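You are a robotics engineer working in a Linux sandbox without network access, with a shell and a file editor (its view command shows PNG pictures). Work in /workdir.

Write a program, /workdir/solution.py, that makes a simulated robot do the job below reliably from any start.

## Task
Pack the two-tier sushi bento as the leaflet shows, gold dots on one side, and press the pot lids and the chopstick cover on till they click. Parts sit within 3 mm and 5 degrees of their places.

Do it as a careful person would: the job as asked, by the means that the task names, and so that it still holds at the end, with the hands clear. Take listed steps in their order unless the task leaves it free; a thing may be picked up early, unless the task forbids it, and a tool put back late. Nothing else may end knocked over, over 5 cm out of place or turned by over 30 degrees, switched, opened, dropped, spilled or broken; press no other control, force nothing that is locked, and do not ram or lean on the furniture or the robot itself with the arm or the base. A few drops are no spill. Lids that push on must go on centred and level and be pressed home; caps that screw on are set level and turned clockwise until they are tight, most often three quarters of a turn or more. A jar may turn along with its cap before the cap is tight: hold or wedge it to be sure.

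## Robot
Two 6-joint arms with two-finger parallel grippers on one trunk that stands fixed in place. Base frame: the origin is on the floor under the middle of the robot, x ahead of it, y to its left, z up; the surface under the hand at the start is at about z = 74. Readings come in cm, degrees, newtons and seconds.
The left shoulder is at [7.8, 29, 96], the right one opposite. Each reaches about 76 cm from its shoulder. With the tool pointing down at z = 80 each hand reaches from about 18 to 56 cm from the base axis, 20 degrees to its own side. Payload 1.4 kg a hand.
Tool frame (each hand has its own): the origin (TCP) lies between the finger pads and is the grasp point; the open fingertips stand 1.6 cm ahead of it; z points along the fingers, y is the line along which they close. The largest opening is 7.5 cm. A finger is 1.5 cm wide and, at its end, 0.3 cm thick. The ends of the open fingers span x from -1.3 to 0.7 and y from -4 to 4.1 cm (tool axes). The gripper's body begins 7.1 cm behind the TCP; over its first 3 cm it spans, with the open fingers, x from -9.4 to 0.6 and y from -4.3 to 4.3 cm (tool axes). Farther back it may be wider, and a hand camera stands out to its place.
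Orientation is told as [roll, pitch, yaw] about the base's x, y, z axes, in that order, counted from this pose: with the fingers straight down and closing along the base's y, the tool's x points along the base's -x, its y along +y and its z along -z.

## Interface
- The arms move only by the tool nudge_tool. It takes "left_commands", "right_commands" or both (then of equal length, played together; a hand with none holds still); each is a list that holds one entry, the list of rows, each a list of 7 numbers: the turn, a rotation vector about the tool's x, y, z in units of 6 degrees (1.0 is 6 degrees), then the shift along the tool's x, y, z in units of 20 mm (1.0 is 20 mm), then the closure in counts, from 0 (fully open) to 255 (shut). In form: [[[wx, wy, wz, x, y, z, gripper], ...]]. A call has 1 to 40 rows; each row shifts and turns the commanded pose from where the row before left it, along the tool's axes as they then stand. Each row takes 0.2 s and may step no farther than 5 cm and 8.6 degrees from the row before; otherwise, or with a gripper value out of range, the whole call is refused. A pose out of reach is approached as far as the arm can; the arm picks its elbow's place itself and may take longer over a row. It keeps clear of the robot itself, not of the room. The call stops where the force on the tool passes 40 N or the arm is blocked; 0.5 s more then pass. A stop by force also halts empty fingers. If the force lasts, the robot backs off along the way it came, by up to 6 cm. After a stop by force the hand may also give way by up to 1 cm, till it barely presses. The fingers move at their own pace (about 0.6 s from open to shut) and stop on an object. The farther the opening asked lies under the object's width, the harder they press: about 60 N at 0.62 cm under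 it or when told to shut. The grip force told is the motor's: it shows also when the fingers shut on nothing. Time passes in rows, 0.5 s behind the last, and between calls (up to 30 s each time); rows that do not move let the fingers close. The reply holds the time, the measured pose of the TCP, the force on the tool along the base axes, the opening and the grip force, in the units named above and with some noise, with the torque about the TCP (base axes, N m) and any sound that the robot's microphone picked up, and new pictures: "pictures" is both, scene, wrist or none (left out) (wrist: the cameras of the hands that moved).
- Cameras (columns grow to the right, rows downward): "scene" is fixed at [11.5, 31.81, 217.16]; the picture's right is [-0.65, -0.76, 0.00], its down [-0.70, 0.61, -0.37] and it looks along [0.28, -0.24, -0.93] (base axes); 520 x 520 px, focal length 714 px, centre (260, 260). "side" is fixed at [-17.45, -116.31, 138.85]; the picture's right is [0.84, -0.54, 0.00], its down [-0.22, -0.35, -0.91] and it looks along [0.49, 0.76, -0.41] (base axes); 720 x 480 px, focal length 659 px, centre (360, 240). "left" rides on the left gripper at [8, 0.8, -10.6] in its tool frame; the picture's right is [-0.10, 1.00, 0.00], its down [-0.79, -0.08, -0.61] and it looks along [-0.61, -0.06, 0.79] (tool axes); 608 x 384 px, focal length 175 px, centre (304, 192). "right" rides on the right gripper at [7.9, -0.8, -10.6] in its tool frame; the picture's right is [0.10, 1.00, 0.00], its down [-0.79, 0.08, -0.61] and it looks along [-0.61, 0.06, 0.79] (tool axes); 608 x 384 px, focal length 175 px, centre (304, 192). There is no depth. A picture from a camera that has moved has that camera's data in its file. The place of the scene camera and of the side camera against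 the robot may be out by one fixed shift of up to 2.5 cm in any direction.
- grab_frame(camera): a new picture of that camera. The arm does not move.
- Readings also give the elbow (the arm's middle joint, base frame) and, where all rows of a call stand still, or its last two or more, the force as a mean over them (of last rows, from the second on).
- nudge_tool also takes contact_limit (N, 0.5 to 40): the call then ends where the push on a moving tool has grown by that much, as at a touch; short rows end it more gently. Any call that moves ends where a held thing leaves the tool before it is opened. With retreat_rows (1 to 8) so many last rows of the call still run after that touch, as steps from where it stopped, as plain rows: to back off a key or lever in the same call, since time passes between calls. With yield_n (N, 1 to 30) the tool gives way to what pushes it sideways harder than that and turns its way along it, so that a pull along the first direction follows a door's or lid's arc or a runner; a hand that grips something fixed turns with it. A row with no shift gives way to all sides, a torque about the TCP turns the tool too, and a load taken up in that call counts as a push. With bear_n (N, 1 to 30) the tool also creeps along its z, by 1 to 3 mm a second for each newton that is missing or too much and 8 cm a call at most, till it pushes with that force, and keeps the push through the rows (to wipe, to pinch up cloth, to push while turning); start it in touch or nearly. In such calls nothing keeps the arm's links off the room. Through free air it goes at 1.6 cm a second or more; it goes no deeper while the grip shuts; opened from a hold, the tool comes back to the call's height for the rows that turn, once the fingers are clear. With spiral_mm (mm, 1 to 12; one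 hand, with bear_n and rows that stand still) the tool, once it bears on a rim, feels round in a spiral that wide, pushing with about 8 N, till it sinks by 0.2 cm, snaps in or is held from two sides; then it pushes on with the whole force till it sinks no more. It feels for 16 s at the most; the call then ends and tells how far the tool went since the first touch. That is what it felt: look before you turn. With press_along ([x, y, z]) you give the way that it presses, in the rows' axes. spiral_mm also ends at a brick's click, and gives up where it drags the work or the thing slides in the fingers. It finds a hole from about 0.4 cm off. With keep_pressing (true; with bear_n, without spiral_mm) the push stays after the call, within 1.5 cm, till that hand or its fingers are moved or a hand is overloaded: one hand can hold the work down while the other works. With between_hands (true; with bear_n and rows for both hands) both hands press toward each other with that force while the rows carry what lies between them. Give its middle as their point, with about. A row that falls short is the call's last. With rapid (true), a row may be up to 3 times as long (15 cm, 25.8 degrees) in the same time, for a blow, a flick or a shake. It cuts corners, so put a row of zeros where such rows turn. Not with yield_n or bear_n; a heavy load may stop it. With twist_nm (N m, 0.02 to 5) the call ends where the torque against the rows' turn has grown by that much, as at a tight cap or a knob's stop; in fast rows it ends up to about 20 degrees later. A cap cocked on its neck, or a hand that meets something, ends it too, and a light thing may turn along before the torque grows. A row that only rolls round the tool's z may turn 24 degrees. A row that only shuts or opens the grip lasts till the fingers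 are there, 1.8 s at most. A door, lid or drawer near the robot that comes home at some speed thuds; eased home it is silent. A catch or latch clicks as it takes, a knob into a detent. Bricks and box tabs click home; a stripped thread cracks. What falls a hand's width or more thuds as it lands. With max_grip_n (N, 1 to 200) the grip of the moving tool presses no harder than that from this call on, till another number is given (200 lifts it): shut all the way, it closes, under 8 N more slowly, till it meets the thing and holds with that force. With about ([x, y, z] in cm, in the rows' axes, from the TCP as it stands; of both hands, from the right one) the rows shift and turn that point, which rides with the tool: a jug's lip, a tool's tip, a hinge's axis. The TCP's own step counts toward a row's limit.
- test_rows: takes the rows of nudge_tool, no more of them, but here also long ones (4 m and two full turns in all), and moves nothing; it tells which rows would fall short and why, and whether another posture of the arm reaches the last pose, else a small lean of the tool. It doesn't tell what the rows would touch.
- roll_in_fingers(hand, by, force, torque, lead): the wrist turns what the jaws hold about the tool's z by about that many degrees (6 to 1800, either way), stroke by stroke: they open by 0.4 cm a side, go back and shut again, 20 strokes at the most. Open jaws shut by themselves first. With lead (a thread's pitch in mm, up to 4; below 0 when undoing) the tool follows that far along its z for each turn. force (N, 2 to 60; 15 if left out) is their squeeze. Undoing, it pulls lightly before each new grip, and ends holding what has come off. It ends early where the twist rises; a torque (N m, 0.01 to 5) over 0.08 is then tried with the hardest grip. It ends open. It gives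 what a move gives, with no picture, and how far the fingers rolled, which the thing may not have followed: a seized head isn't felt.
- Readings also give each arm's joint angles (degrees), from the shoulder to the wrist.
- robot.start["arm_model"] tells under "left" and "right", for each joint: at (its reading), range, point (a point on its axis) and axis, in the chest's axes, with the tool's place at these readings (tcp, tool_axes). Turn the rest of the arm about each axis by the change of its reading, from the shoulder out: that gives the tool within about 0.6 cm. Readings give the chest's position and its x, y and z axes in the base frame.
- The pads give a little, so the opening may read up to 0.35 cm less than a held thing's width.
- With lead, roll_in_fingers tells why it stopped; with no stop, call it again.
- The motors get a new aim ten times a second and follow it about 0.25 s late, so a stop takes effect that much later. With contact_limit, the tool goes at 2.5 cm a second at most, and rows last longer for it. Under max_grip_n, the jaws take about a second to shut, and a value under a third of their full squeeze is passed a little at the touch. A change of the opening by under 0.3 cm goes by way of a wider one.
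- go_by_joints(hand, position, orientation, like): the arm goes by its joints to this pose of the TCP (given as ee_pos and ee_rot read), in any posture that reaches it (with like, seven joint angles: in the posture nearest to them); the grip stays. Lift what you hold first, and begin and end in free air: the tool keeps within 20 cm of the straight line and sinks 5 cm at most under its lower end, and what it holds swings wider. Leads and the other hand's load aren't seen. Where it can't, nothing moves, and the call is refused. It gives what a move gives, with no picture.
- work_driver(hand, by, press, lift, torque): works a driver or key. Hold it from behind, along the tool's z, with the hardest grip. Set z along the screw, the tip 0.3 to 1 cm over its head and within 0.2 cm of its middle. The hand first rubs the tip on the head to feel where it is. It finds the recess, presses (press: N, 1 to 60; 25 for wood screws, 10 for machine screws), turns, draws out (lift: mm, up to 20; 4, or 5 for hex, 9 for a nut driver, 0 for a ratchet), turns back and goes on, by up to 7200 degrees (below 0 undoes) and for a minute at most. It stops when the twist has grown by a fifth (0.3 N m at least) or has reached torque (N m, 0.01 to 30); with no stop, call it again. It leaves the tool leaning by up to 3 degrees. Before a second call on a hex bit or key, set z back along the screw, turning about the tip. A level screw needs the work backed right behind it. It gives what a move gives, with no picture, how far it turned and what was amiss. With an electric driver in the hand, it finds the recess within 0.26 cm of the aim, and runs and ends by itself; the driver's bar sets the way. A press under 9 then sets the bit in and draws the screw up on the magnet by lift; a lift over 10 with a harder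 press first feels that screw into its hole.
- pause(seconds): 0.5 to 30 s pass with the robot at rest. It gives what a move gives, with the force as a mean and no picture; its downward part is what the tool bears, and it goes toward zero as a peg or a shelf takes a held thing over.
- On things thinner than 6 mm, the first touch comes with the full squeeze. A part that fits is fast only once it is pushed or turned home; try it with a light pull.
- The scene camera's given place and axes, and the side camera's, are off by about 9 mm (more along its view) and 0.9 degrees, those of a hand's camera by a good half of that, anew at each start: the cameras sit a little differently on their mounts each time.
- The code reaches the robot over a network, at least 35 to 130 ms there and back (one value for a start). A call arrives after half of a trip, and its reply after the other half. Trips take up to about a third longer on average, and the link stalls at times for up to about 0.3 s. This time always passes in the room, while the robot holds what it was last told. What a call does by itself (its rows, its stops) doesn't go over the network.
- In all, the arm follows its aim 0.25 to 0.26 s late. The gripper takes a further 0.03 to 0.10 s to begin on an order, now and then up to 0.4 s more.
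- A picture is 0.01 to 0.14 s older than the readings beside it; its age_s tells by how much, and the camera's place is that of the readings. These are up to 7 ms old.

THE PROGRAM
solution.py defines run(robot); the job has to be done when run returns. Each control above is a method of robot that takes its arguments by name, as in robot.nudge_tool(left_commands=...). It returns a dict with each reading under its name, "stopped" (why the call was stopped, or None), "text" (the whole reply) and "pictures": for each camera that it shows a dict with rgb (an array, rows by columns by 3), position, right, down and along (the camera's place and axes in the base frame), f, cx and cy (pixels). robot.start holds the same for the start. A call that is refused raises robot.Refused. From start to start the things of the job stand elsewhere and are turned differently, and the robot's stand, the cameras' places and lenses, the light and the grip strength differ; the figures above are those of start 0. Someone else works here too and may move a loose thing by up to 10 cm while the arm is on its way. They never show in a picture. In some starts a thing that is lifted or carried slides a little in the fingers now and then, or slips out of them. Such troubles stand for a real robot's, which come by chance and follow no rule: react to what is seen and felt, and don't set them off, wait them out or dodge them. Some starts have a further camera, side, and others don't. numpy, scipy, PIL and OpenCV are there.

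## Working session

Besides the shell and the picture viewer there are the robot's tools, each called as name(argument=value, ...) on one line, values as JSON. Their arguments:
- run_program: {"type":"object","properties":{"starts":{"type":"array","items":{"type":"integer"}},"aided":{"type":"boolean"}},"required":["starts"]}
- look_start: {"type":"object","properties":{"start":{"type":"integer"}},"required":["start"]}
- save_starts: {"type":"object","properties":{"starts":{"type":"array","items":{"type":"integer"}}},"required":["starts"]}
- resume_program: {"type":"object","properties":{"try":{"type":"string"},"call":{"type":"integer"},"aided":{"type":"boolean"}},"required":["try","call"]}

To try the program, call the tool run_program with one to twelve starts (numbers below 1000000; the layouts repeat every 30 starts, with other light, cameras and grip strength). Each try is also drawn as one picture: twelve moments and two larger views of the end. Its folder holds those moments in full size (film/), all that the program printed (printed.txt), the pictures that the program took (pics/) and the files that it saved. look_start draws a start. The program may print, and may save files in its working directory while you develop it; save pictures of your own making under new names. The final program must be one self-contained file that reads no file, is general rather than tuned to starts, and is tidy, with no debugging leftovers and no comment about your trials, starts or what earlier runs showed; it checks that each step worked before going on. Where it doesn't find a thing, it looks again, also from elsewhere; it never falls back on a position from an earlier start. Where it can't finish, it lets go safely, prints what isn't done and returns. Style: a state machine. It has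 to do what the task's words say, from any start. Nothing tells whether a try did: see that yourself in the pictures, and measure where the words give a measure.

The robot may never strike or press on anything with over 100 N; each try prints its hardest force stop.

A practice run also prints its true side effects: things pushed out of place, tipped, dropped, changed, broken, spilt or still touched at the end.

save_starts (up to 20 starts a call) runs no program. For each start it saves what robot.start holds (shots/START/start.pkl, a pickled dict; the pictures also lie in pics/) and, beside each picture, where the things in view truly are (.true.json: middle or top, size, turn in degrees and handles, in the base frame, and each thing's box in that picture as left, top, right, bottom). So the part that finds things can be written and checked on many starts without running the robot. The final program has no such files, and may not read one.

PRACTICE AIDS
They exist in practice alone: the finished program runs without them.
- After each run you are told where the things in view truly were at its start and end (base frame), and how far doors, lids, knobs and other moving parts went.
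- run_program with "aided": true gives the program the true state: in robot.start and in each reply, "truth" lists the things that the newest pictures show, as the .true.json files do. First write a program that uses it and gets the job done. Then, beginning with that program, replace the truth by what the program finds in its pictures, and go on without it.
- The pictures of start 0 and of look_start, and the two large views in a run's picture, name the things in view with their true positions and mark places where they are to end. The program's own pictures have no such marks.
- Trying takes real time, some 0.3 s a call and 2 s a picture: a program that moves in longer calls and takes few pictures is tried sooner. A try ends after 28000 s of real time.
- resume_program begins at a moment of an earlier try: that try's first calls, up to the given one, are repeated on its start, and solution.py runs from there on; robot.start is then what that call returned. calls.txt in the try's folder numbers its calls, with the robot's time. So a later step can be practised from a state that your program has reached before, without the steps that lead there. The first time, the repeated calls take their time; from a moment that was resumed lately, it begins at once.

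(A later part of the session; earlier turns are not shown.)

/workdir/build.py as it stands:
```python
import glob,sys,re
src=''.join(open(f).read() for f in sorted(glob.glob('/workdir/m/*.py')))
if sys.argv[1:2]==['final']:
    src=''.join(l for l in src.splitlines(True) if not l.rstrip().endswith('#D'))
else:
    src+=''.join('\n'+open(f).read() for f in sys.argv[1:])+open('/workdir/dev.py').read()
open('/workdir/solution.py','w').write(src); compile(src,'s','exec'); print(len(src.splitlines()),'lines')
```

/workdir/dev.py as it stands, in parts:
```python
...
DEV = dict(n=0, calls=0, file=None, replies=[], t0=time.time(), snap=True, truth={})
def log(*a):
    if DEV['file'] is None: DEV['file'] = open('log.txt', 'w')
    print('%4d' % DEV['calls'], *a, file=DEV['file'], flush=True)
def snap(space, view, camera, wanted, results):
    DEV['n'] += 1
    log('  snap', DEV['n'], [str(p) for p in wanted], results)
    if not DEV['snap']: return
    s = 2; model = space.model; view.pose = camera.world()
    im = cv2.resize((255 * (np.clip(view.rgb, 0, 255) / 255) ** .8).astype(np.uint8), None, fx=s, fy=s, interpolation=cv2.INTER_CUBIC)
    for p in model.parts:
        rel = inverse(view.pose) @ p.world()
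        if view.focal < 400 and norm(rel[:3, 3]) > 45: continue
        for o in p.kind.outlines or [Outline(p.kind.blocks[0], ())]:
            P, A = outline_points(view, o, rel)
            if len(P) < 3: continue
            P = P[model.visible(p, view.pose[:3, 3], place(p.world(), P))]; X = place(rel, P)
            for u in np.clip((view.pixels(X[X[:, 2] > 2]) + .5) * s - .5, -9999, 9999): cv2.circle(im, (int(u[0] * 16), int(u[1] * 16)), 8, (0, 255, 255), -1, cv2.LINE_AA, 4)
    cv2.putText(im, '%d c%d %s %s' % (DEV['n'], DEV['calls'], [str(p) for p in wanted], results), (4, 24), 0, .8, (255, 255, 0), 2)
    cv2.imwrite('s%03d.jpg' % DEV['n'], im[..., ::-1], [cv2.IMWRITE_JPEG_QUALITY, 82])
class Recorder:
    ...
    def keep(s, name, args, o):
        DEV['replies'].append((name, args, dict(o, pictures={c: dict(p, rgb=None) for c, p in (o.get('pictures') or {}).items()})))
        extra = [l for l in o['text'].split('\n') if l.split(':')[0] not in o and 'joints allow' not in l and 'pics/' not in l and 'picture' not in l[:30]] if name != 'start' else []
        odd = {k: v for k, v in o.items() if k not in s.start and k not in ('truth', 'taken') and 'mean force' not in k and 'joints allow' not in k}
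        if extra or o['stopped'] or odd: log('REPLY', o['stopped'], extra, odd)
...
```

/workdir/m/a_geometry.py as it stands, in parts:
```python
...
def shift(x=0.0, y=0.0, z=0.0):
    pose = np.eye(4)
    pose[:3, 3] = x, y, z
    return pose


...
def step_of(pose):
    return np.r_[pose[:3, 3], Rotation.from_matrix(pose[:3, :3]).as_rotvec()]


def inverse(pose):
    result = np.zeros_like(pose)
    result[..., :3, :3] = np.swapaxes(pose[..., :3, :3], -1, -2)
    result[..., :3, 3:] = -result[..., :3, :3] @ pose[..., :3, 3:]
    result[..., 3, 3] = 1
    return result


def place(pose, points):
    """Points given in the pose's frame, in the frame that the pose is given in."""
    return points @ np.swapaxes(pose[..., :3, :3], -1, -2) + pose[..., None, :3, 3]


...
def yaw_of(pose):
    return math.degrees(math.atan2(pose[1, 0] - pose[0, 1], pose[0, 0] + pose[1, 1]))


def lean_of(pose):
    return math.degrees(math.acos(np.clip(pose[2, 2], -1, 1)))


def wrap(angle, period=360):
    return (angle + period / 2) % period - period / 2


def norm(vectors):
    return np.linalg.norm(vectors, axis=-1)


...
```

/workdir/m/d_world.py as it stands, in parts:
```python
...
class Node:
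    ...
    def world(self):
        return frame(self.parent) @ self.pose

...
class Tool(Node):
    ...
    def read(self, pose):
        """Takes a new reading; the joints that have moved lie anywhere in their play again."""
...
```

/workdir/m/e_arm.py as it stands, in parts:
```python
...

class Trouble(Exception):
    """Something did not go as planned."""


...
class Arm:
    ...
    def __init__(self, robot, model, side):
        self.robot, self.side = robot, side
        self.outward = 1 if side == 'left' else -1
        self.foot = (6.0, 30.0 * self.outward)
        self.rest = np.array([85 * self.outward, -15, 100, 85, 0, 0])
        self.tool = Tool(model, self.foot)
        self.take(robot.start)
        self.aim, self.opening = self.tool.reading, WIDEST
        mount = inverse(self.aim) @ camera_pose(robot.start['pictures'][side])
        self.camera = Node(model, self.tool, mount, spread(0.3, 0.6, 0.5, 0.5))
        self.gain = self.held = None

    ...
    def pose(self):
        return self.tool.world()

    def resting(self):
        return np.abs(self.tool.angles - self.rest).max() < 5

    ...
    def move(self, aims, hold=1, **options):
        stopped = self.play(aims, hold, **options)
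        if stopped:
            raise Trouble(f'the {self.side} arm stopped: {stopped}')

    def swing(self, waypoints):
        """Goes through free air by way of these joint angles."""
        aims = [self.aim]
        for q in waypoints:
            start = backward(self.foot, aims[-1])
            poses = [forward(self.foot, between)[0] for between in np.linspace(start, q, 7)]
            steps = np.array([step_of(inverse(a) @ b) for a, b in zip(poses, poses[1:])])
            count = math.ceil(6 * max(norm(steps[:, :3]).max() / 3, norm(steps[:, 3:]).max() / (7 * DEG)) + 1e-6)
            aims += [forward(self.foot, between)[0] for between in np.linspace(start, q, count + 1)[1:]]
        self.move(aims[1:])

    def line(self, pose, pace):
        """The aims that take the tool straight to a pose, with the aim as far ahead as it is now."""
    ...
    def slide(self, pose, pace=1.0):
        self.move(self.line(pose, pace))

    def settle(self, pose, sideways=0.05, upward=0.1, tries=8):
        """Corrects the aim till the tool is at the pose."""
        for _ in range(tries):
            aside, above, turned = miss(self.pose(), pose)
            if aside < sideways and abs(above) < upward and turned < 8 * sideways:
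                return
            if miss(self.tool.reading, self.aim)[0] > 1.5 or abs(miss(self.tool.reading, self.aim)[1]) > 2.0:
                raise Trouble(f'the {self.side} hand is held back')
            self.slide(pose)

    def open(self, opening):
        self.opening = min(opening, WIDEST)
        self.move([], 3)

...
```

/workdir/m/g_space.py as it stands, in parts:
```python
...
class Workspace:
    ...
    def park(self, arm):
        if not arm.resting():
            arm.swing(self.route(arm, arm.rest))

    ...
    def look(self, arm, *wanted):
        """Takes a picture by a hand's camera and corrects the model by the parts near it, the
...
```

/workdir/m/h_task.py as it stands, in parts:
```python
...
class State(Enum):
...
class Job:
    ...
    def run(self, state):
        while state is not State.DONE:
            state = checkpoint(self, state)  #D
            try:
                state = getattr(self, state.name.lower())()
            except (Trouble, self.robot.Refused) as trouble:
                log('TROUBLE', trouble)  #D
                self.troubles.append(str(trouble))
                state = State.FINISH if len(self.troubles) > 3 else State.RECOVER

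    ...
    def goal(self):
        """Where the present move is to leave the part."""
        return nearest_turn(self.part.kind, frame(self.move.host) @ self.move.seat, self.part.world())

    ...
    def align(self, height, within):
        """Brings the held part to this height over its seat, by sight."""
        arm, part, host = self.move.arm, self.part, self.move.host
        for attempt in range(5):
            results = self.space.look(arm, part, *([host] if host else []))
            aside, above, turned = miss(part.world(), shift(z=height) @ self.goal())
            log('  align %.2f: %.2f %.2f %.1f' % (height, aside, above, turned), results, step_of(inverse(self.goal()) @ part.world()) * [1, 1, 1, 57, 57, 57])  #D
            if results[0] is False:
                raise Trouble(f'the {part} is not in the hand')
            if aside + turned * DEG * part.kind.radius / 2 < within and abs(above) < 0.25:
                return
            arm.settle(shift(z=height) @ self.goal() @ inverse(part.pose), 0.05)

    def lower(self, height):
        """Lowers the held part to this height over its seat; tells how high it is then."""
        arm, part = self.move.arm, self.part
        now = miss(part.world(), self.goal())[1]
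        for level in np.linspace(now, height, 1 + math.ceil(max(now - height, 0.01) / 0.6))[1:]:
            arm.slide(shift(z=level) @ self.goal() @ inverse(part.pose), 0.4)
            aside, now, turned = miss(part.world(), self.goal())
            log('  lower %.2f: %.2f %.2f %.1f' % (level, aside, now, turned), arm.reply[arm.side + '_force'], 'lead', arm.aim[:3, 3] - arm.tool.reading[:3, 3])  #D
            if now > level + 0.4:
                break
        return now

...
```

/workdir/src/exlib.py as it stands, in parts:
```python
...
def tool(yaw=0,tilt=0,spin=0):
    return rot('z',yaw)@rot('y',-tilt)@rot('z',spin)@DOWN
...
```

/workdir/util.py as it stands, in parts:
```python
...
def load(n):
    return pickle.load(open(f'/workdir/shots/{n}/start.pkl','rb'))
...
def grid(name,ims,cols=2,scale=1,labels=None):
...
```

View /workdir/runs/011_start10/film.png

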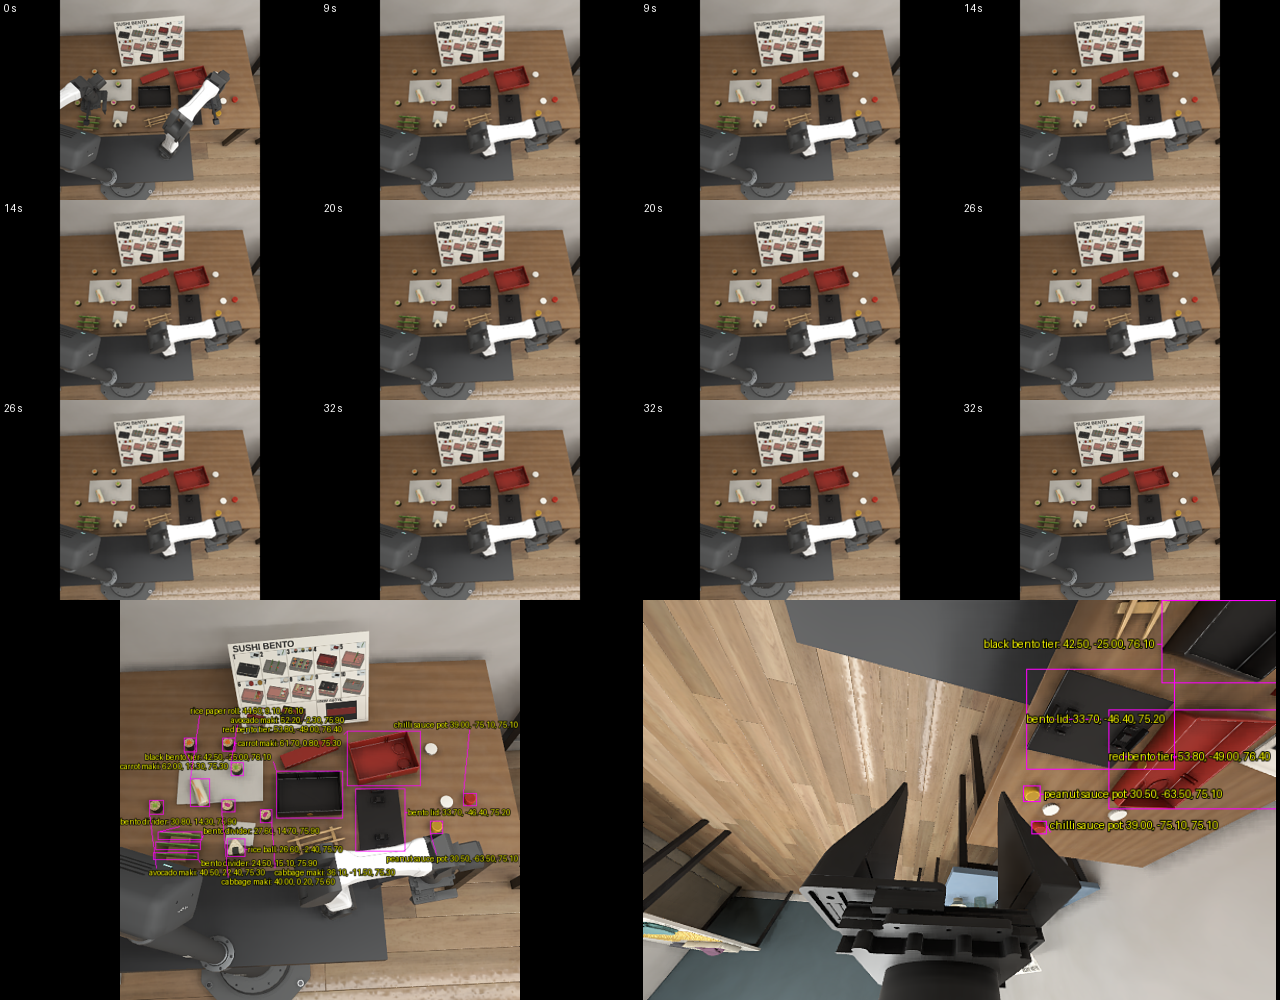

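```bash
cd /workdir && python3 - <<'E'
from util import *
import os
ims=[];lab=[]
for n in (10,3,0,7,1,12,17,24,26,5,13,21,14,15):
    s=load(n)['pictures']
    if 'side' in s and len(ims)<6: ims.append(s['side']['rgb']); lab.append(f"{n} {np.round(s['side']['position'])}")
grid('a',ims,3,.8,lab)
for n in range(30):
    s=load(n); print(n,s['left_ee_pos'],s['right_ee_pos'],np.round(s['pictures']['scene']['position']),'side' in s['pictures'],end=' | ' if n%2==0 else '\n')
E
```

```text
0 [30.06, 14.52, 96.24] [30.77, -12.73, 96.25] [ 12.  32. 217.] True | 1 [28.55, 42.99, 96.06] [23.39, -49.25, 99.78] [ -2.   4. 217.] True
2 [32.17, 8.58, 96.29] [28.04, -57.05, 96.18] [ 11. -60. 216.] True | 3 [26.88, 5.27, 96.27] [23.65, -49.36, 96.15] [ 82. -42. 219.] True
4 [26.99, 44.79, 100.38] [29.09, -16.14, 100.81] [ 15.  13. 187.] True | 5 [27.19, 3.21, 96.27] [31.84, -22.88, 96.23] [ 19. -32. 184.] True
6 [28.92, 16.74, 100.89] [27.12, -45.05, 96.19] [ 15. -41. 187.] True | 7 [31.67, 10.61, 96.23] [25.89, -46.3, 101.41] [ 68.   2. 179.] True
8 [37.38, 22.21, 96.21] [28.08, -44.0, 96.04] [ 10. -31. 220.] True | 9 [27.32, 0.87, 96.28] [28.72, -26.88, 96.18] [ 76. -67. 216.] True
10 [26.77, 5.29, 96.25] [21.61, -50.57, 102.81] [-15. -24. 213.] True | 11 [30.81, 12.86, 96.23] [29.06, -16.48, 102.68] [ 17.  -8. 185.] True
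12 [32.04, 9.0, 96.26] [35.44, -23.88, 96.22] [ 14. -23. 185.] True | 13 [27.17, 1.94, 96.2] [19.87, -52.58, 96.18] [ 24. -48. 184.] True
14 [32.11, 8.69, 96.37] [35.29, -27.38, 96.31] [ 44. -26. 190.] True | 15 [28.01, 43.3, 96.01] [28.44, -17.51, 102.12] [ 26.   5. 191.] True
16 [27.88, 43.87, 99.44] [28.42, -17.53, 102.06] [  2. -28. 221.] True | 17 [30.46, 38.72, 95.99] [19.81, -52.2, 100.75] [ -1. -34. 225.] True
18 [29.78, 14.98, 102.14] [25.76, -46.51, 102.17] [ 28. -16. 189.] True | 19 [32.1, 9.51, 96.18] [22.4, -50.17, 100.65] [-11. -23. 215.] True
20 [30.23, 39.84, 96.09] [33.35, -25.99, 96.24] [  2.   8. 189.] True | 21 [29.13, 41.75, 95.97] [35.37, -29.17, 96.21] [ -0.  -4. 228.] True
22 [31.21, 11.51, 96.24] [26.7, -45.19, 101.46] [  7. -29. 185.] True | 23 [31.21, 11.93, 96.22] [30.89, -11.84, 96.24] [ 65.   7. 185.] True
24 [31.1, 37.29, 96.25] [29.81, -25.77, 100.11] [ 20. -32. 193.] True | 25 [31.92, 9.92, 96.24] [30.01, -14.52, 101.54] [ -2. -25. 219.] True
26 [27.19, 3.24, 99.83] [29.46, -35.01, 101.36] [ 63.  -4. 182.] True | 27 [30.77, 12.91, 99.17] [35.07, -18.0, 96.2] [ -5. -27. 181.] True
28 [30.61, 12.73, 96.2] [26.95, -45.01, 96.05] [ 24.  21. 181.] True | 29 [26.39, 6.64, 99.37] [34.31, -19.55, 96.22] [ 51. -25. 188.] True
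```

View /workdir/v/a.png

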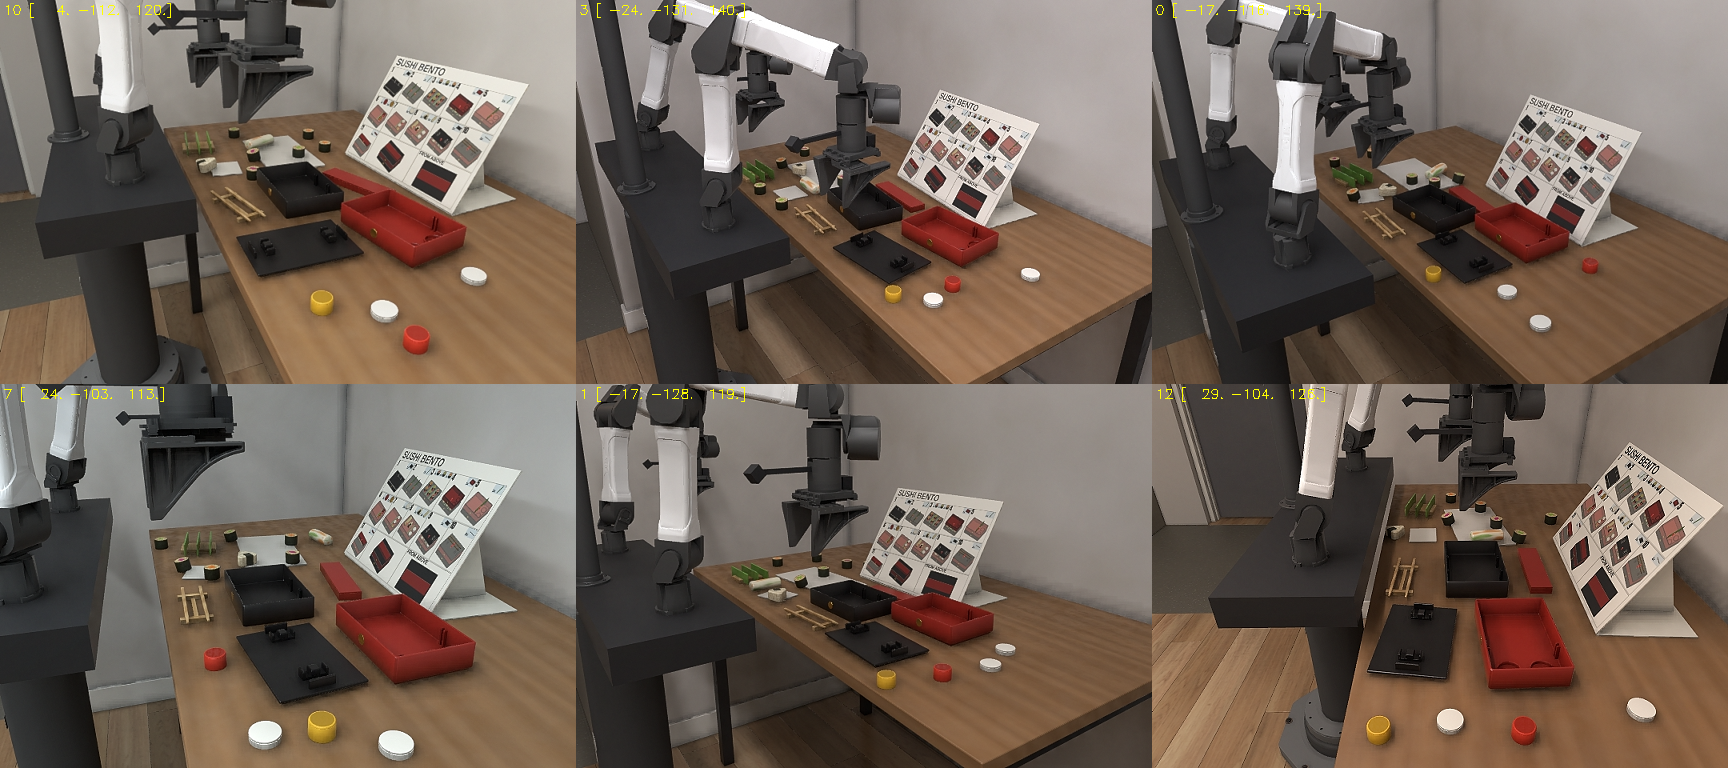

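```bash
cd /workdir && python3 - <<'E'
def sub(f,a,b):
    s=open(f).read(); assert a in s,(f,a); open(f,'w').write(s.replace(a,b,1))
sub('m/e_arm.py','''        self.outward = 1 if side == 'left' else -1
        self.foot = (6.0, 30.0 * self.outward)
        self.rest = np.array([85 * self.outward, -15, 100, 85, 0, 0])
''','''        self.foot = (6.0, 30.0 if side == 'left' else -30.0)
''')
sub('m/e_arm.py','self.tool.angles - self.rest','self.tool.angles - REST')
sub('m/e_arm.py','''class Trouble(''','''REST = np.array([-85, -20, 105, 85, 0, 0])


class Trouble(''')
sub('m/g_space.py','arm.rest))','REST))')
sub('m/h_task.py','''                state = State.FINISH if len(self.troubles) > 3 else State.RECOVER''','''                state = State.DONE if state is State.FINISH else State.FINISH if len(self.troubles) > 3 else State.RECOVER''')
sub('m/e_arm.py','''        self.move(aims[1:])
''','''        self.move(aims[1:])
        log('  swing', self.side, len(aims), self.tool.angles, 'lead', self.aim[:3, 3] - self.tool.reading[:3, 3])  #D
''')
E
python3 build.py
```

```text
1705 lines
```

run_program(starts=[3,10])

```text
start 3: the program ran to its end; ended at 248 s after 129 calls; force stops 0; side effects: bento divider1 is still touched; picture: runs/012_start3/film.png
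truly, at the start (base frame, cm): black bento tier middle [49.1, -21.3, 76.1], turned -95.0 degrees; red bento tier middle [56.7, -47.8, 76.4], turned -83.0 degrees; bento divider middle [30.4, 17.7, 75.9], turned -87.0 degrees; bento divider middle [33.5, 17.9, 75.9], turned -87.0 degrees; bento divider middle [36.7, 18.1, 75.9], turned -87.0 degrees; carrot maki middle [59.3, -2.1, 75.9], turned -13.0 degrees; carrot maki middle [44.2, 21.1, 75.6], turned 0.0 degrees; avocado maki middle [30.8, -7.4, 75.3], turned -135.0 degrees; avocado maki middle [29.9, 5.7, 75.3], turned 92.0 degrees; cabbage maki middle [53.2, -3.4, 75.9], turned -134.0 degrees; cabbage maki middle [56.2, 27.8, 75.3], turned -78.0 degrees; rice paper roll middle [43.4, -0.6, 75.5], turned 177.0 degrees; rice ball middle [46.6, 11.5, 75.9], turned 179.0 degrees; peanut sauce pot middle [31.7, -59.0, 75.1], turned 1.0 degrees; chilli sauce pot middle [44.5, -62.9, 75.1], turned 96.0 degrees; bento lid middle [38.8, -44.4, 75.2], turned -83.0 degrees
truly, at the end (base frame, cm): black bento tier middle [49.1, -21.3, 76.1], turned -95.0 degrees; red bento tier middle [56.7, -47.8, 76.4], turned -83.0 degrees; bento divider middle [48.7, -24.5, 75.9], turned 175.0 degrees; bento divider middle [49.8, -18.0, 79.4], turned 175.0 degrees; bento divider middle [36.5, 18.1, 75.9], turned -87.0 degrees; carrot maki middle [59.3, -2.1, 75.9], turned -13.0 degrees; carrot maki middle [44.2, 21.1, 75.6], turned 0.0 degrees; avocado maki middle [30.8, -7.4, 75.3], turned -135.0 degrees; avocado maki middle [29.9, 5.7, 75.3], turned 92.0 degrees; cabbage maki middle [53.2, -3.4, 75.9], turned -134.0 degrees; cabbage maki middle [56.2, 27.8, 75.3], turned -78.0 degrees; rice paper roll middle [43.4, -0.6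, 75.5], turned 177.0 degrees; rice ball middle [46.6, 11.5, 75.9], turned 179.0 degrees; peanut sauce pot middle [31.7, -59.0, 75.1], turned 1.0 degrees; chilli sauce pot middle [44.5, -62.9, 75.1], turned 96.0 degrees; bento lid middle [38.8, -44.4, 75.2], turned -83.0 degrees
Not done: divider ['the right hand is held back']

start 10: the program ran to its end; ended at 159 s after 84 calls; force stops 0; side effects: bento divider1 is still touched; picture: runs/012_start10/film.png
truly, at the start (base frame, cm): black bento tier middle [42.5, -25.0, 76.1], turned -90.0 degrees; red bento tier middle [53.8, -49.0, 76.4], turned -79.0 degrees; bento divider middle [24.5, 15.1, 75.9], turned -97.0 degrees; bento divider middle [27.6, 14.7, 75.9], turned -97.0 degrees; bento divider middle [30.8, 14.3, 75.9], turned -97.0 degrees; carrot maki middle [62.0, 13.3, 75.3], turned 131.0 degrees; carrot maki middle [61.7, 0.8, 75.3], turned -146.0 degrees; avocado maki middle [52.2, -2.3, 75.9], turned -148.0 degrees; avocado maki middle [40.5, 22.4, 75.3], turned -71.0 degrees; cabbage maki middle [36.1, -11.5, 75.3], turned -87.0 degrees; cabbage maki middle [40.0, 0.2, 75.6], turned 16.0 degrees; rice paper roll middle [44.6, 9.1, 76.1], turned 111.0 degrees; rice ball middle [26.6, -2.4, 75.7], turned -84.0 degrees; peanut sauce pot middle [30.5, -63.5, 75.1], turned -22.0 degrees; chilli sauce pot middle [39.0, -75.1, 75.1], turned -25.0 degrees; bento lid middle [33.7, -46.4, 75.2], turned 0.0 degrees
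truly, at the end (base frame, cm): black bento tier middle [42.5, -25.0, 76.1], turned -90.0 degrees; red bento tier middle [53.8, -49.0, 76.4], turned -79.0 degrees; bento divider middle [24.4, 15.1, 75.9], turned -97.0 degrees; bento divider middle [43.0, -28.2, 79.1], turned -180.0 degrees; bento divider middle [30.7, 14.3, 75.9], turned -97.0 degrees; carrot maki middle [62.0, 13.3, 75.3], turned 131.0 degrees; carrot maki middle [61.7, 0.8, 75.3], turned -146.0 degrees; avocado maki middle [52.2, -2.3, 75.9], turned -148.0 degrees; avocado maki middle [40.5, 22.4, 75.3], turned -71.0 degrees; cabbage maki middle [36.1, -11.5, 75.3], turned -87.0 degrees; cabbage maki middle [40.0, 0.2, 75.6], turned 16.0 degrees; rice paper roll middle [44.6, 9.1, 76.1], turned 111.0 degrees; rice ball middle [26.6, -2.4, 75.7], turned -84.0 degrees; peanut sauce pot middle [30.5, -63.5, 75.1], turned -22.0 degrees; chilli sauce pot middle [39.0, -75.1, 75.1], turned -25.0 degrees; bento lid middle [33.7, -46.4, 75.2], turned 0.0 degrees
Not done: divider ['the right hand is held back']
```

```bash
cd /workdir && grep -v "match\|snap" runs/012_start3/log.txt | cut -c1-170 | sed -n '18,200p' | grep -v swing
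```

```text
  19 found chopstick cover [  0.93  61.9  -19.85  87.  ]
  19 found divider [ 0.66 36.68 17.86 93.  ]
  19 found divider [ 0.63 30.3  17.64 93.  ]
  19 found divider [ 0.58 33.38 18.08 93.  ]
  19 found carrot maki [ 0.6 58.9 -1.5  0. ]
  19 found carrot maki [ 0.49 43.72 21.6   0.  ]
  19 found avocado maki [ 0.72 30.74 -7.22  0.  ]
  19 found avocado maki [ 0.67 29.64  5.98  0.  ]
  19 found cabbage maki [ 0.58 52.96 -2.82  0.  ]
  19 found cabbage maki [ 0.45 55.82 27.98  0.  ]
  19 found chilli pot [  0.65  44.82 -62.22   0.  ]
  19 found peanut pot [  0.25  32.94 -58.04   0.  ]
  19 found pot lid [  0.94  37.78 -63.98   0.  ]
  19 found pot lid [  0.94  62.2  -68.38   0.  ]
  19 found rice paper roll [ 0.64 43.28 -0.18  0.  ]
  19 found rice ball [  0.74  46.14  12.14 175.36]
  19 found chopstick [  0.64  32.28 -19.76  90.  ]
  19 found chopstick [  0.57  36.02 -19.76  90.  ]
  36 scores left [('black tier', np.float64(0.69))]
  36 errors left [ 0.    0.27 -0.09  3.82 -0.16  1.65  0.12  0.02  0.12  0.01  0.02  0.04  0.04  0.06  0.05  0.08]
  39 STATE CHOOSE 0 None real 50
  39 STATE LOCATE 0 divider real 50
  42 STATE PLAN 0 divider real 55
  42 move divider right 0.3 black tier [ -0.25   0.     2.94   0.   -24.87   0.  ]
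  42 STATE APPROACH 0 divider real 55
  53 STATE GRASP 0 divider real 65
  59 width 0.22 0.3 24.5
  61 in hand [-0.15  0.06 -0.09 -0.01 -1.16 -0.01]
  61 STATE CARRY 0 divider real 71
  63 STATE SET_DOWN 0 divider real 74
  64   align 5.81: 0.11 -0.05 1.3 [True, True] [-0.09  0.08  5.76 -0.47  1.13  0.41]
  65   align 3.40: 0.13 2.37 1.7 [True, True] [-0.13  0.06  5.77 -0.58  1.53  0.27]
  74   align 3.40: 0.09 -0.07 0.3 [True, True] [-0.02 -0.09  3.33 -0.23  0.24 -0.07]
  78   align 3.40: 0.08 0.00 0.1 [True, True] [-0.03 -0.08  3.4  -0.08  0.08 -0.03]
  79   lower 2.89: 0.07 3.36 0.1 [0.1, -0.6, -0.1] lead [-0.28  0.15 -0.35]
  80   lower 2.77: 0.13 2.74 0.5 [0.7, 0.7, -0.2] lead [-0.24  0.07 -0.29]
  81   lower 2.18: 0.03 2.08 0.2 [-0.6, -0.6, -0.3] lead [-0.25  0.08 -0.18]
  82   lower 1.58: 0.01 1.76 0.1 [1.6, -0.3, 0.5] lead [-0.26  0.07 -0.35]
  83   lower 0.99: 0.03 1.01 0.1 [0.4, 1.0, 0.6] lead [-0.27  0.05 -0.37]
  84   lower 0.39: 0.04 0.35 0.1 [0.7, -0.4, -0.6] lead [-0.29  0.1  -0.33]
  85   lower -0.20: 0.10 0.05 0.2 [-2.4, -0.3, 2.3] lead [-0.3   0.01 -0.58]
  86   seated? [ 0.02  0.05  0.05 -0.01  0.08  0.19]
  86 STATE RELEASE 0 divider real 93
  89 STATE CHECK 0 divider real 95
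  90 CHECK divider [True, True] [ 0.03 -0.    0.12  0.53 -0.89  2.41]
  90 STATE CHOOSE 1 divider real 96
  90 STATE LOCATE 1 divider real 96
  93 STATE PLAN 1 divider real 100
  93 move divider right 0.5 black tier [ -0.25   0.     2.94   0.   -24.87   0.  ]
  93 STATE APPROACH 1 divider real 100
 107 STATE GRASP 1 divider real 112
 109 width 0.23 0.3 24.7
 111 in hand [-0.08  0.03 -0.01 -0.14  0.03  0.43]
 111 STATE CARRY 1 divider real 116
 113 STATE SET_DOWN 1 divider real 120
 114   align 5.93: 0.35 -0.04 1.0 [True, True] [-0.3   0.22  5.88 -0.43 -0.21  0.84]
 123   align 5.93: 0.05 -0.20 0.1 [True, True] [-0.06 -0.01  5.73 -0.07 -0.04  0.04]
 124   align 3.40: 0.06 2.34 0.1 [True, True] [-0.07 -0.01  5.74 -0.07 -0.01  0.03]
 129 TROUBLE the right hand is held back
 129 STATE RECOVER 1 divider real 133
 129 STATE FINISH 1 divider real 133
 129 real time 133.27393054962158 cpu 15.723488541
```

```bash
cd /workdir && cat > sv.py <<'E'
import sys,cv2,numpy as np
from util import grid
run=sys.argv[1]; ims=[cv2.imread(f'/workdir/runs/{run}/s{int(n):03d}.jpg')[...,::-1] for n in sys.argv[2:]]
grid('a',ims,2 if len(ims)<7 else 3,1 if len(ims)<2 else .75 if len(ims)<7 else .5)
E
tail -32 runs/012_start3/log.txt | cut -c1-150 | grep -v "maki\|roll"; python3 sv.py 012_start3 $(ls runs/012_start3/s*.jpg | tail -1 | sed 's/.*s\([0-9]*\).jpg/\1/')
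```

```text
 114     match chopstick cover 36 0.94 chi 1 blur 0.6 [ 0.04 -0.03  0.   -0.01  0.09  0.14]
 114     match divider 69 0.92 chi 6 blur 1.6 [-0.15 -0.05 -0.11 -0.51 -3.48 -0.49]
 114     match chopstick 0 0.00 chi 0 blur 11.8 [0. 0. 0. 0. 0. 0.]
 114     match chopstick 0 0.00 chi 0 blur 12.4 [0. 0. 0. 0. 0. 0.]
 114   snap 35 ['divider', 'black tier'] [True, True]
 114   align 5.93: 0.35 -0.04 1.0 [True, True] [-0.3   0.22  5.88 -0.43 -0.21  0.84]
 123     match divider 44 1.00 chi 0 blur 1.6 [-0.02 -0.01  0.    0.02 -0.1  -0.03]
 123     match black tier 137 0.91 chi 0 blur 2.1 [-0.05  0.03  0.    0.05  0.09  0.04]
 123     match chopstick cover 35 0.91 chi 0 blur 0.5 [ 0.03 -0.01 -0.    0.    0.06  0.12]
 123     match divider 69 0.74 chi 0 blur 1.0 [ 0.    0.   -0.    0.04 -0.06 -0.06]
 123     match chopstick 0 0.00 chi 0 blur 11.8 [0. 0. 0. 0. 0. 0.]
 123     match chopstick 0 0.00 chi 0 blur 12.5 [0. 0. 0. 0. 0. 0.]
 123   snap 36 ['divider', 'black tier'] [True, True]
 123   align 5.93: 0.05 -0.20 0.1 [True, True] [-0.06 -0.01  5.73 -0.07 -0.04  0.04]
 124     match divider 44 1.00 chi 0 blur 1.6 [-0.01 -0.    0.01  0.01  0.03 -0.02]
 124     match black tier 137 0.94 chi 0 blur 0.5 [ 0.01  0.01 -0.    0.01  0.02 -0.01]
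 124     match chopstick cover 35 0.94 chi 0 blur 0.4 [ 0.01 -0.01 -0.    0.01  0.02  0.04]
 124     match divider 69 0.76 chi 0 blur 0.9 [ 0.01  0.   -0.    0.01  0.02 -0.03]
 124     match chopstick 0 0.00 chi 0 blur 11.8 [0. 0. 0. 0. 0. 0.]
 124     match chopstick 0 0.00 chi 0 blur 12.4 [0. 0. 0. 0. 0. 0.]
 124   snap 37 ['divider', 'black tier'] [True, True]
 124   align 3.40: 0.06 2.34 0.1 [True, True] [-0.07 -0.01  5.74 -0.07 -0.01  0.03]
 129 TROUBLE the right hand is held back
 129 STATE RECOVER 1 divider real 133
 129 STATE FINISH 1 divider real 133
 129 real time 133.27393054962158 cpu 15.723488541
```

View /workdir/v/a.png

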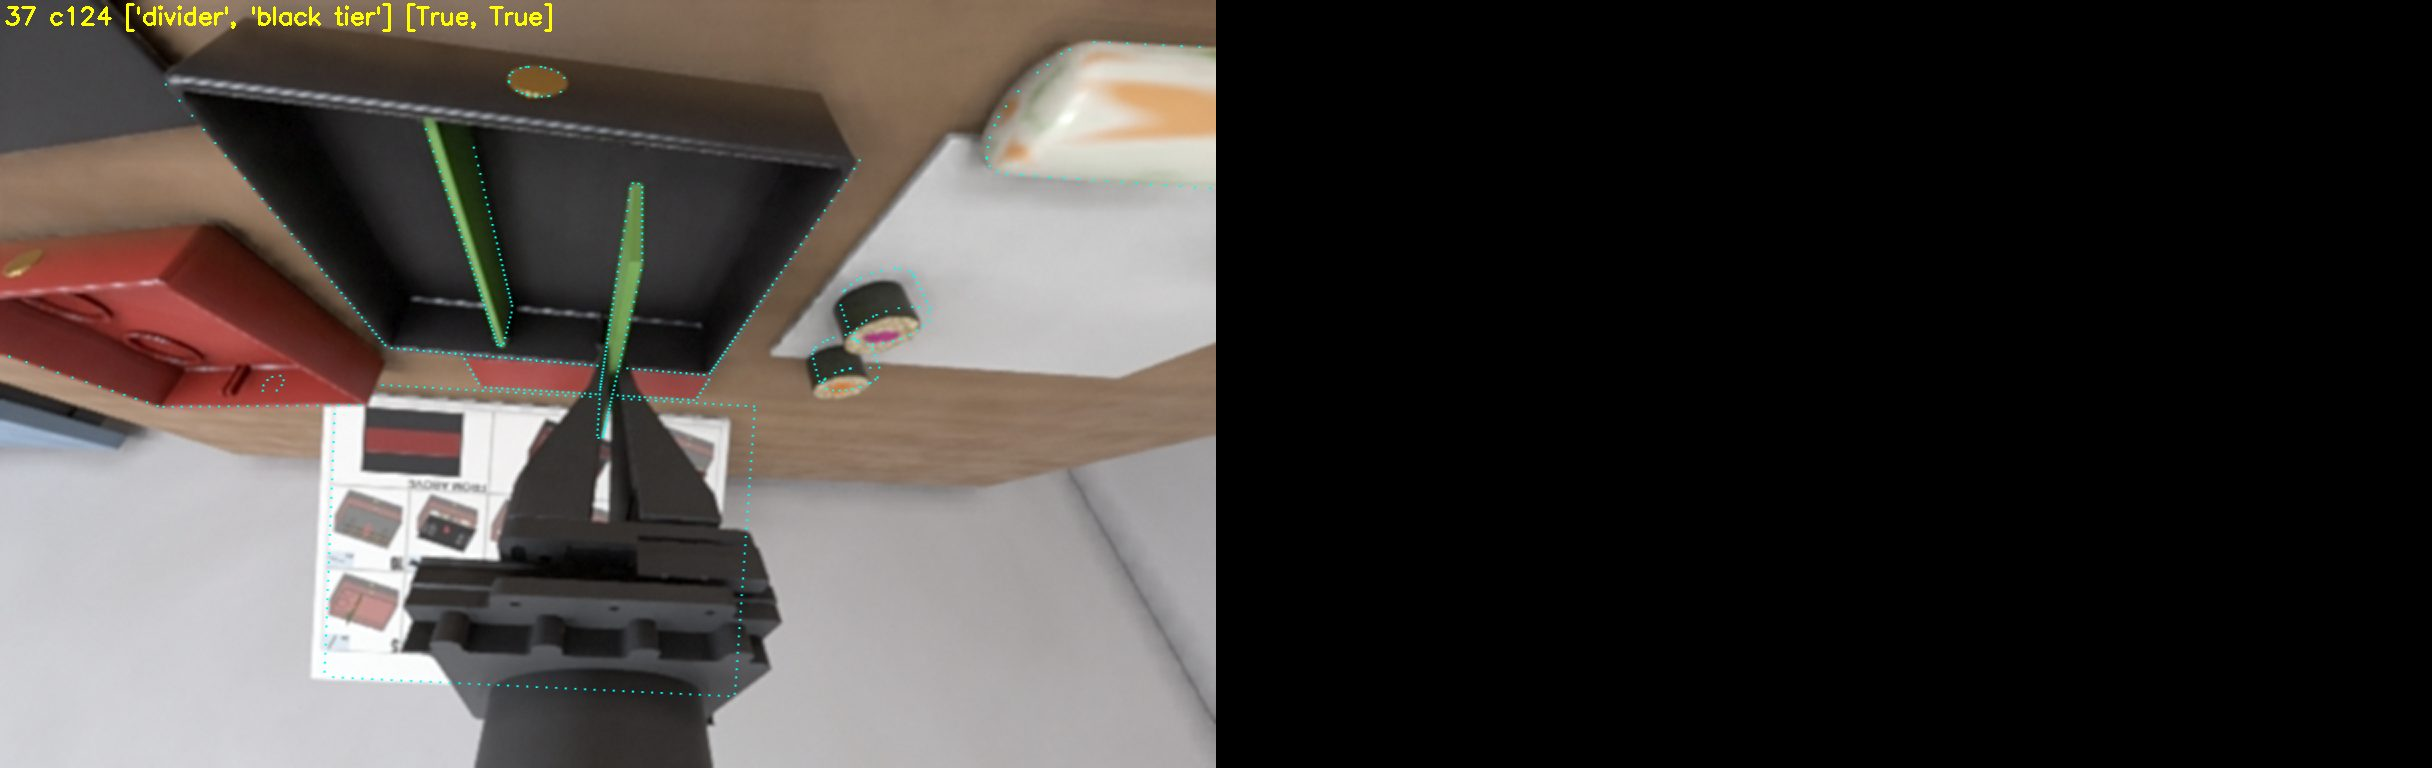

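```bash
cd /workdir && python3 - <<'E'
def sub(f,a,b):
    s=open(f).read(); assert a in s,(f,a); open(f,'w').write(s.replace(a,b,1))
sub('dev.py','''    if not DEV['snap']: return
''','''    compare(space, wanted)
    if not DEV['snap']: return
''')
sub('dev.py','''def snap(''','''TNAME = {'black tier': 'black bento tier', 'red tier': 'red bento tier', 'divider': 'bento divider', 'lid': 'bento lid', 'chilli pot': 'chilli sauce pot', 'peanut pot': 'peanut sauce pot'}
def true_pose(p):
    c = [t for t in DEV['truth'] if t['name'] == TNAME.get(p.kind.name, p.kind.name)]
    if not c: return None
    m = place(p.world(), np.array([[0, 0, p.kind.height / 2]]))[0]
    t = min(c, key=lambda t: norm(np.array(t['centre']) - m))
    return t, m
def compare(space, wanted):
    if not DEV['truth']: return
    e = []
    for p in wanted:
        r = true_pose(p)
        if r: e.append((p, r[1] - r[0]['centre'], wrap(yaw_of(p.world()) - r[0]['yaw'], p.kind.period or 1e-6), lean_of(p.world()), r[0]['tilt']))
    for p, d, y, l, t in e: log('    TRUTH', p, d, 'yaw %.1f lean %.1f/%d' % (y, l, t), *(['rel', d - e[1][1]] if len(e) > 1 and p is e[0][0] else []))
def snap(''')
sub('dev.py',"        extra = [l","        if o.get('truth'): DEV['truth'] = o['truth']['things'] if isinstance(o['truth'], dict) else o['truth']\n        extra = [l")
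sub('m/e_arm.py','''            if aside < sideways and''','''            log('    settle', step_of(inverse(pose) @ self.pose()) * [1, 1, 1, 57, 57, 57])  #D
            if aside < sideways and''')
sub('m/h_task.py','''            arm.settle(shift(z=height) @ self.goal() @ inverse(part.pose), 0.05)
''','''            if above > 0.5 and self.lower(height) > height + 0.4:
                arm.slide(shift(z=0.8) @ arm.pose())
                self.space.look(arm, part, *([host] if host else []))
                raise Trouble(f'the {part} has met something')
            arm.settle(shift(z=height) @ self.goal() @ inverse(part.pose), 0.06)
''')
sub('m/h_task.py','''            if now > level + 0.4:''','''            if now > level + 0.4 and arm.tool.reading[2, 3] - arm.aim[2, 3] > 0.8:''')
E
python3 build.py; grep swing runs/012_start3/log.txt | cut -c1-120 | sed -n '3,40p' | awk 'NR%3==0'; sed -i 's/^grid.*/grid("a",ims,1 if len(ims)<2 else 2 if len(ims)<7 else 3,1 if len(ims)<2 else .7 if len(ims)<7 else .5)/' sv.py
```

```text
1726 lines
   8   swing right 9 [23.   44.36 55.52 80.56  0.24 61.8 ] lead [-0.02  0.01  0.22]
  14   swing right 9 [  6.91  45.02  56.61  78.87   0.07 -61.61] lead [ 0.06 -0.08  0.2 ]
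  20   swing right 27 [-84.89 -19.38 104.27  85.3    0.31   0.08] lead [-0.14  0.17 -0.14]
  25   swing left 9 [-43.35  56.21  45.23  42.4   -3.6   64.36] lead [ 0.04  0.22 -0.23]
  31   swing left 9 [-56.52  52.37  50.31  42.34   3.96 -64.29] lead [ 0.22 -0.01  0.56]
  37   swing left 21 [-84.46 -19.61 104.79  84.62   0.15   0.25] lead [-0.22  0.24  0.02]
  41   swing left 16 [-28.94  22.31  99.3   54.     0.29  -0.16] lead [ 0.04  0.09 -0.11]
  63   swing right 20 [  7.45  30.7   88.    38.7   -4.32 -14.98] lead [-0.04 -0.08  0.21]
  94   swing left 16 [-84.84 -19.59 104.69  84.81  -0.07   0.14] lead [-0.04  0.22 -0.02]
```

run_program(starts=[3,10], aided=true)

```text
start 3: the program ran to its end; ended at 306 s after 198 calls; force stops 0; side effects: bento divider0 is still touched; picture: runs/013_start3/film.png
truly, at the start (base frame, cm): black bento tier middle [49.1, -21.3, 76.1], turned -95.0 degrees; red bento tier middle [56.7, -47.8, 76.4], turned -83.0 degrees; bento divider middle [30.4, 17.7, 75.9], turned -87.0 degrees; bento divider middle [33.5, 17.9, 75.9], turned -87.0 degrees; bento divider middle [36.7, 18.1, 75.9], turned -87.0 degrees; carrot maki middle [59.3, -2.1, 75.9], turned -13.0 degrees; carrot maki middle [44.2, 21.1, 75.6], turned 0.0 degrees; avocado maki middle [30.8, -7.4, 75.3], turned -135.0 degrees; avocado maki middle [29.9, 5.7, 75.3], turned 92.0 degrees; cabbage maki middle [53.2, -3.4, 75.9], turned -134.0 degrees; cabbage maki middle [56.2, 27.8, 75.3], turned -78.0 degrees; rice paper roll middle [43.4, -0.6, 75.5], turned 177.0 degrees; rice ball middle [46.6, 11.5, 75.9], turned 179.0 degrees; peanut sauce pot middle [31.7, -59.0, 75.1], turned 1.0 degrees; chilli sauce pot middle [44.5, -62.9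, 75.1], turned 96.0 degrees; bento lid middle [38.8, -44.4, 75.2], turned -83.0 degrees
truly, at the end (base frame, cm): black bento tier middle [49.9, -21.4, 76.1], turned -94.0 degrees; red bento tier middle [56.7, -47.8, 76.4], turned -83.0 degrees; bento divider middle [49.7, -24.5, 76.3], turned 176.0 degrees; bento divider middle [33.4, 17.9, 75.9], turned -86.0 degrees; bento divider middle [36.6, 18.1, 75.9], turned -86.0 degrees; carrot maki middle [59.3, -2.1, 75.9], turned -13.0 degrees; carrot maki middle [44.2, 21.1, 75.6], turned 0.0 degrees; avocado maki middle [30.8, -7.4, 75.3], turned -135.0 degrees; avocado maki middle [29.9, 5.7, 75.3], turned 92.0 degrees; cabbage maki middle [53.2, -3.4, 75.9], turned -134.0 degrees; cabbage maki middle [56.2, 27.8, 75.3], turned -78.0 degrees; rice paper roll middle [43.4, -0.6, 75.5], turned 177.0 degrees; rice ball middle [46.6, 11.5, 75.9], turned 179.0 degrees; peanut sauce pot middle [31.7, -59.0, 75.1], turned 1.0 degrees; chilli sauce pot middle [44.5, -62.9, 75.1], turned 96.0 degrees; bento lid middle [38.8, -44.4, 75.2], turned -83.0 degrees
Not done: divider ['the divider does not go in']

start 10: the program ran to its end; ended at 105 s after 44 calls; force stops 0; side effects: none; picture: runs/013_start10/film.png
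truly, at the start (base frame, cm): black bento tier middle [42.5, -25.0, 76.1], turned -90.0 degrees; red bento tier middle [53.8, -49.0, 76.4], turned -79.0 degrees; bento divider middle [24.5, 15.1, 75.9], turned -97.0 degrees; bento divider middle [27.6, 14.7, 75.9], turned -97.0 degrees; bento divider middle [30.8, 14.3, 75.9], turned -97.0 degrees; carrot maki middle [62.0, 13.3, 75.3], turned 131.0 degrees; carrot maki middle [61.7, 0.8, 75.3], turned -146.0 degrees; avocado maki middle [52.2, -2.3, 75.9], turned -148.0 degrees; avocado maki middle [40.5, 22.4, 75.3], turned -71.0 degrees; cabbage maki middle [36.1, -11.5, 75.3], turned -87.0 degrees; cabbage maki middle [40.0, 0.2, 75.6], turned 16.0 degrees; rice paper roll middle [44.6, 9.1, 76.1], turned 111.0 degrees; rice ball middle [26.6, -2.4, 75.7], turned -84.0 degrees; peanut sauce pot middle [30.5, -63.5, 75.1], turned -22.0 degrees; chilli sauce pot middle [39.0, -75.1, 75.1], turned -25.0 degrees; bento lid middle [33.7, -46.4, 75.2], turned 0.0 degrees
truly, at the end (base frame, cm): black bento tier middle [40.1, -26.9, 76.1], turned -90.0 degrees; red bento tier middle [53.8, -49.0, 76.4], turned -79.0 degrees; bento divider middle [24.5, 15.1, 75.9], turned -97.0 degrees; bento divider middle [27.6, 14.7, 75.9], turned -97.0 degrees; bento divider middle [30.8, 14.3, 75.9], turned -97.0 degrees; carrot maki middle [62.0, 13.3, 75.3], turned 131.0 degrees; carrot maki middle [61.7, 0.8, 75.3], turned -146.0 degrees; avocado maki middle [52.2, -2.3, 75.9], turned -148.0 degrees; avocado maki middle [40.5, 22.4, 75.3], turned -71.0 degrees; cabbage maki middle [36.1, -11.5, 75.3], turned -87.0 degrees; cabbage maki middle [40.0, 0.2, 75.6], turned 16.0 degrees; rice paper roll middle [44.6, 9.1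, 76.1], turned 111.0 degrees; rice ball middle [26.6, -2.4, 75.7], turned -84.0 degrees; peanut sauce pot middle [30.5, -63.5, 75.1], turned -22.0 degrees; chilli sauce pot middle [39.0, -75.1, 75.1], turned -25.0 degrees; bento lid middle [33.7, -46.4, 75.2], turned 0.0 degrees
Not done: divider ['the divider is out of reach']
```

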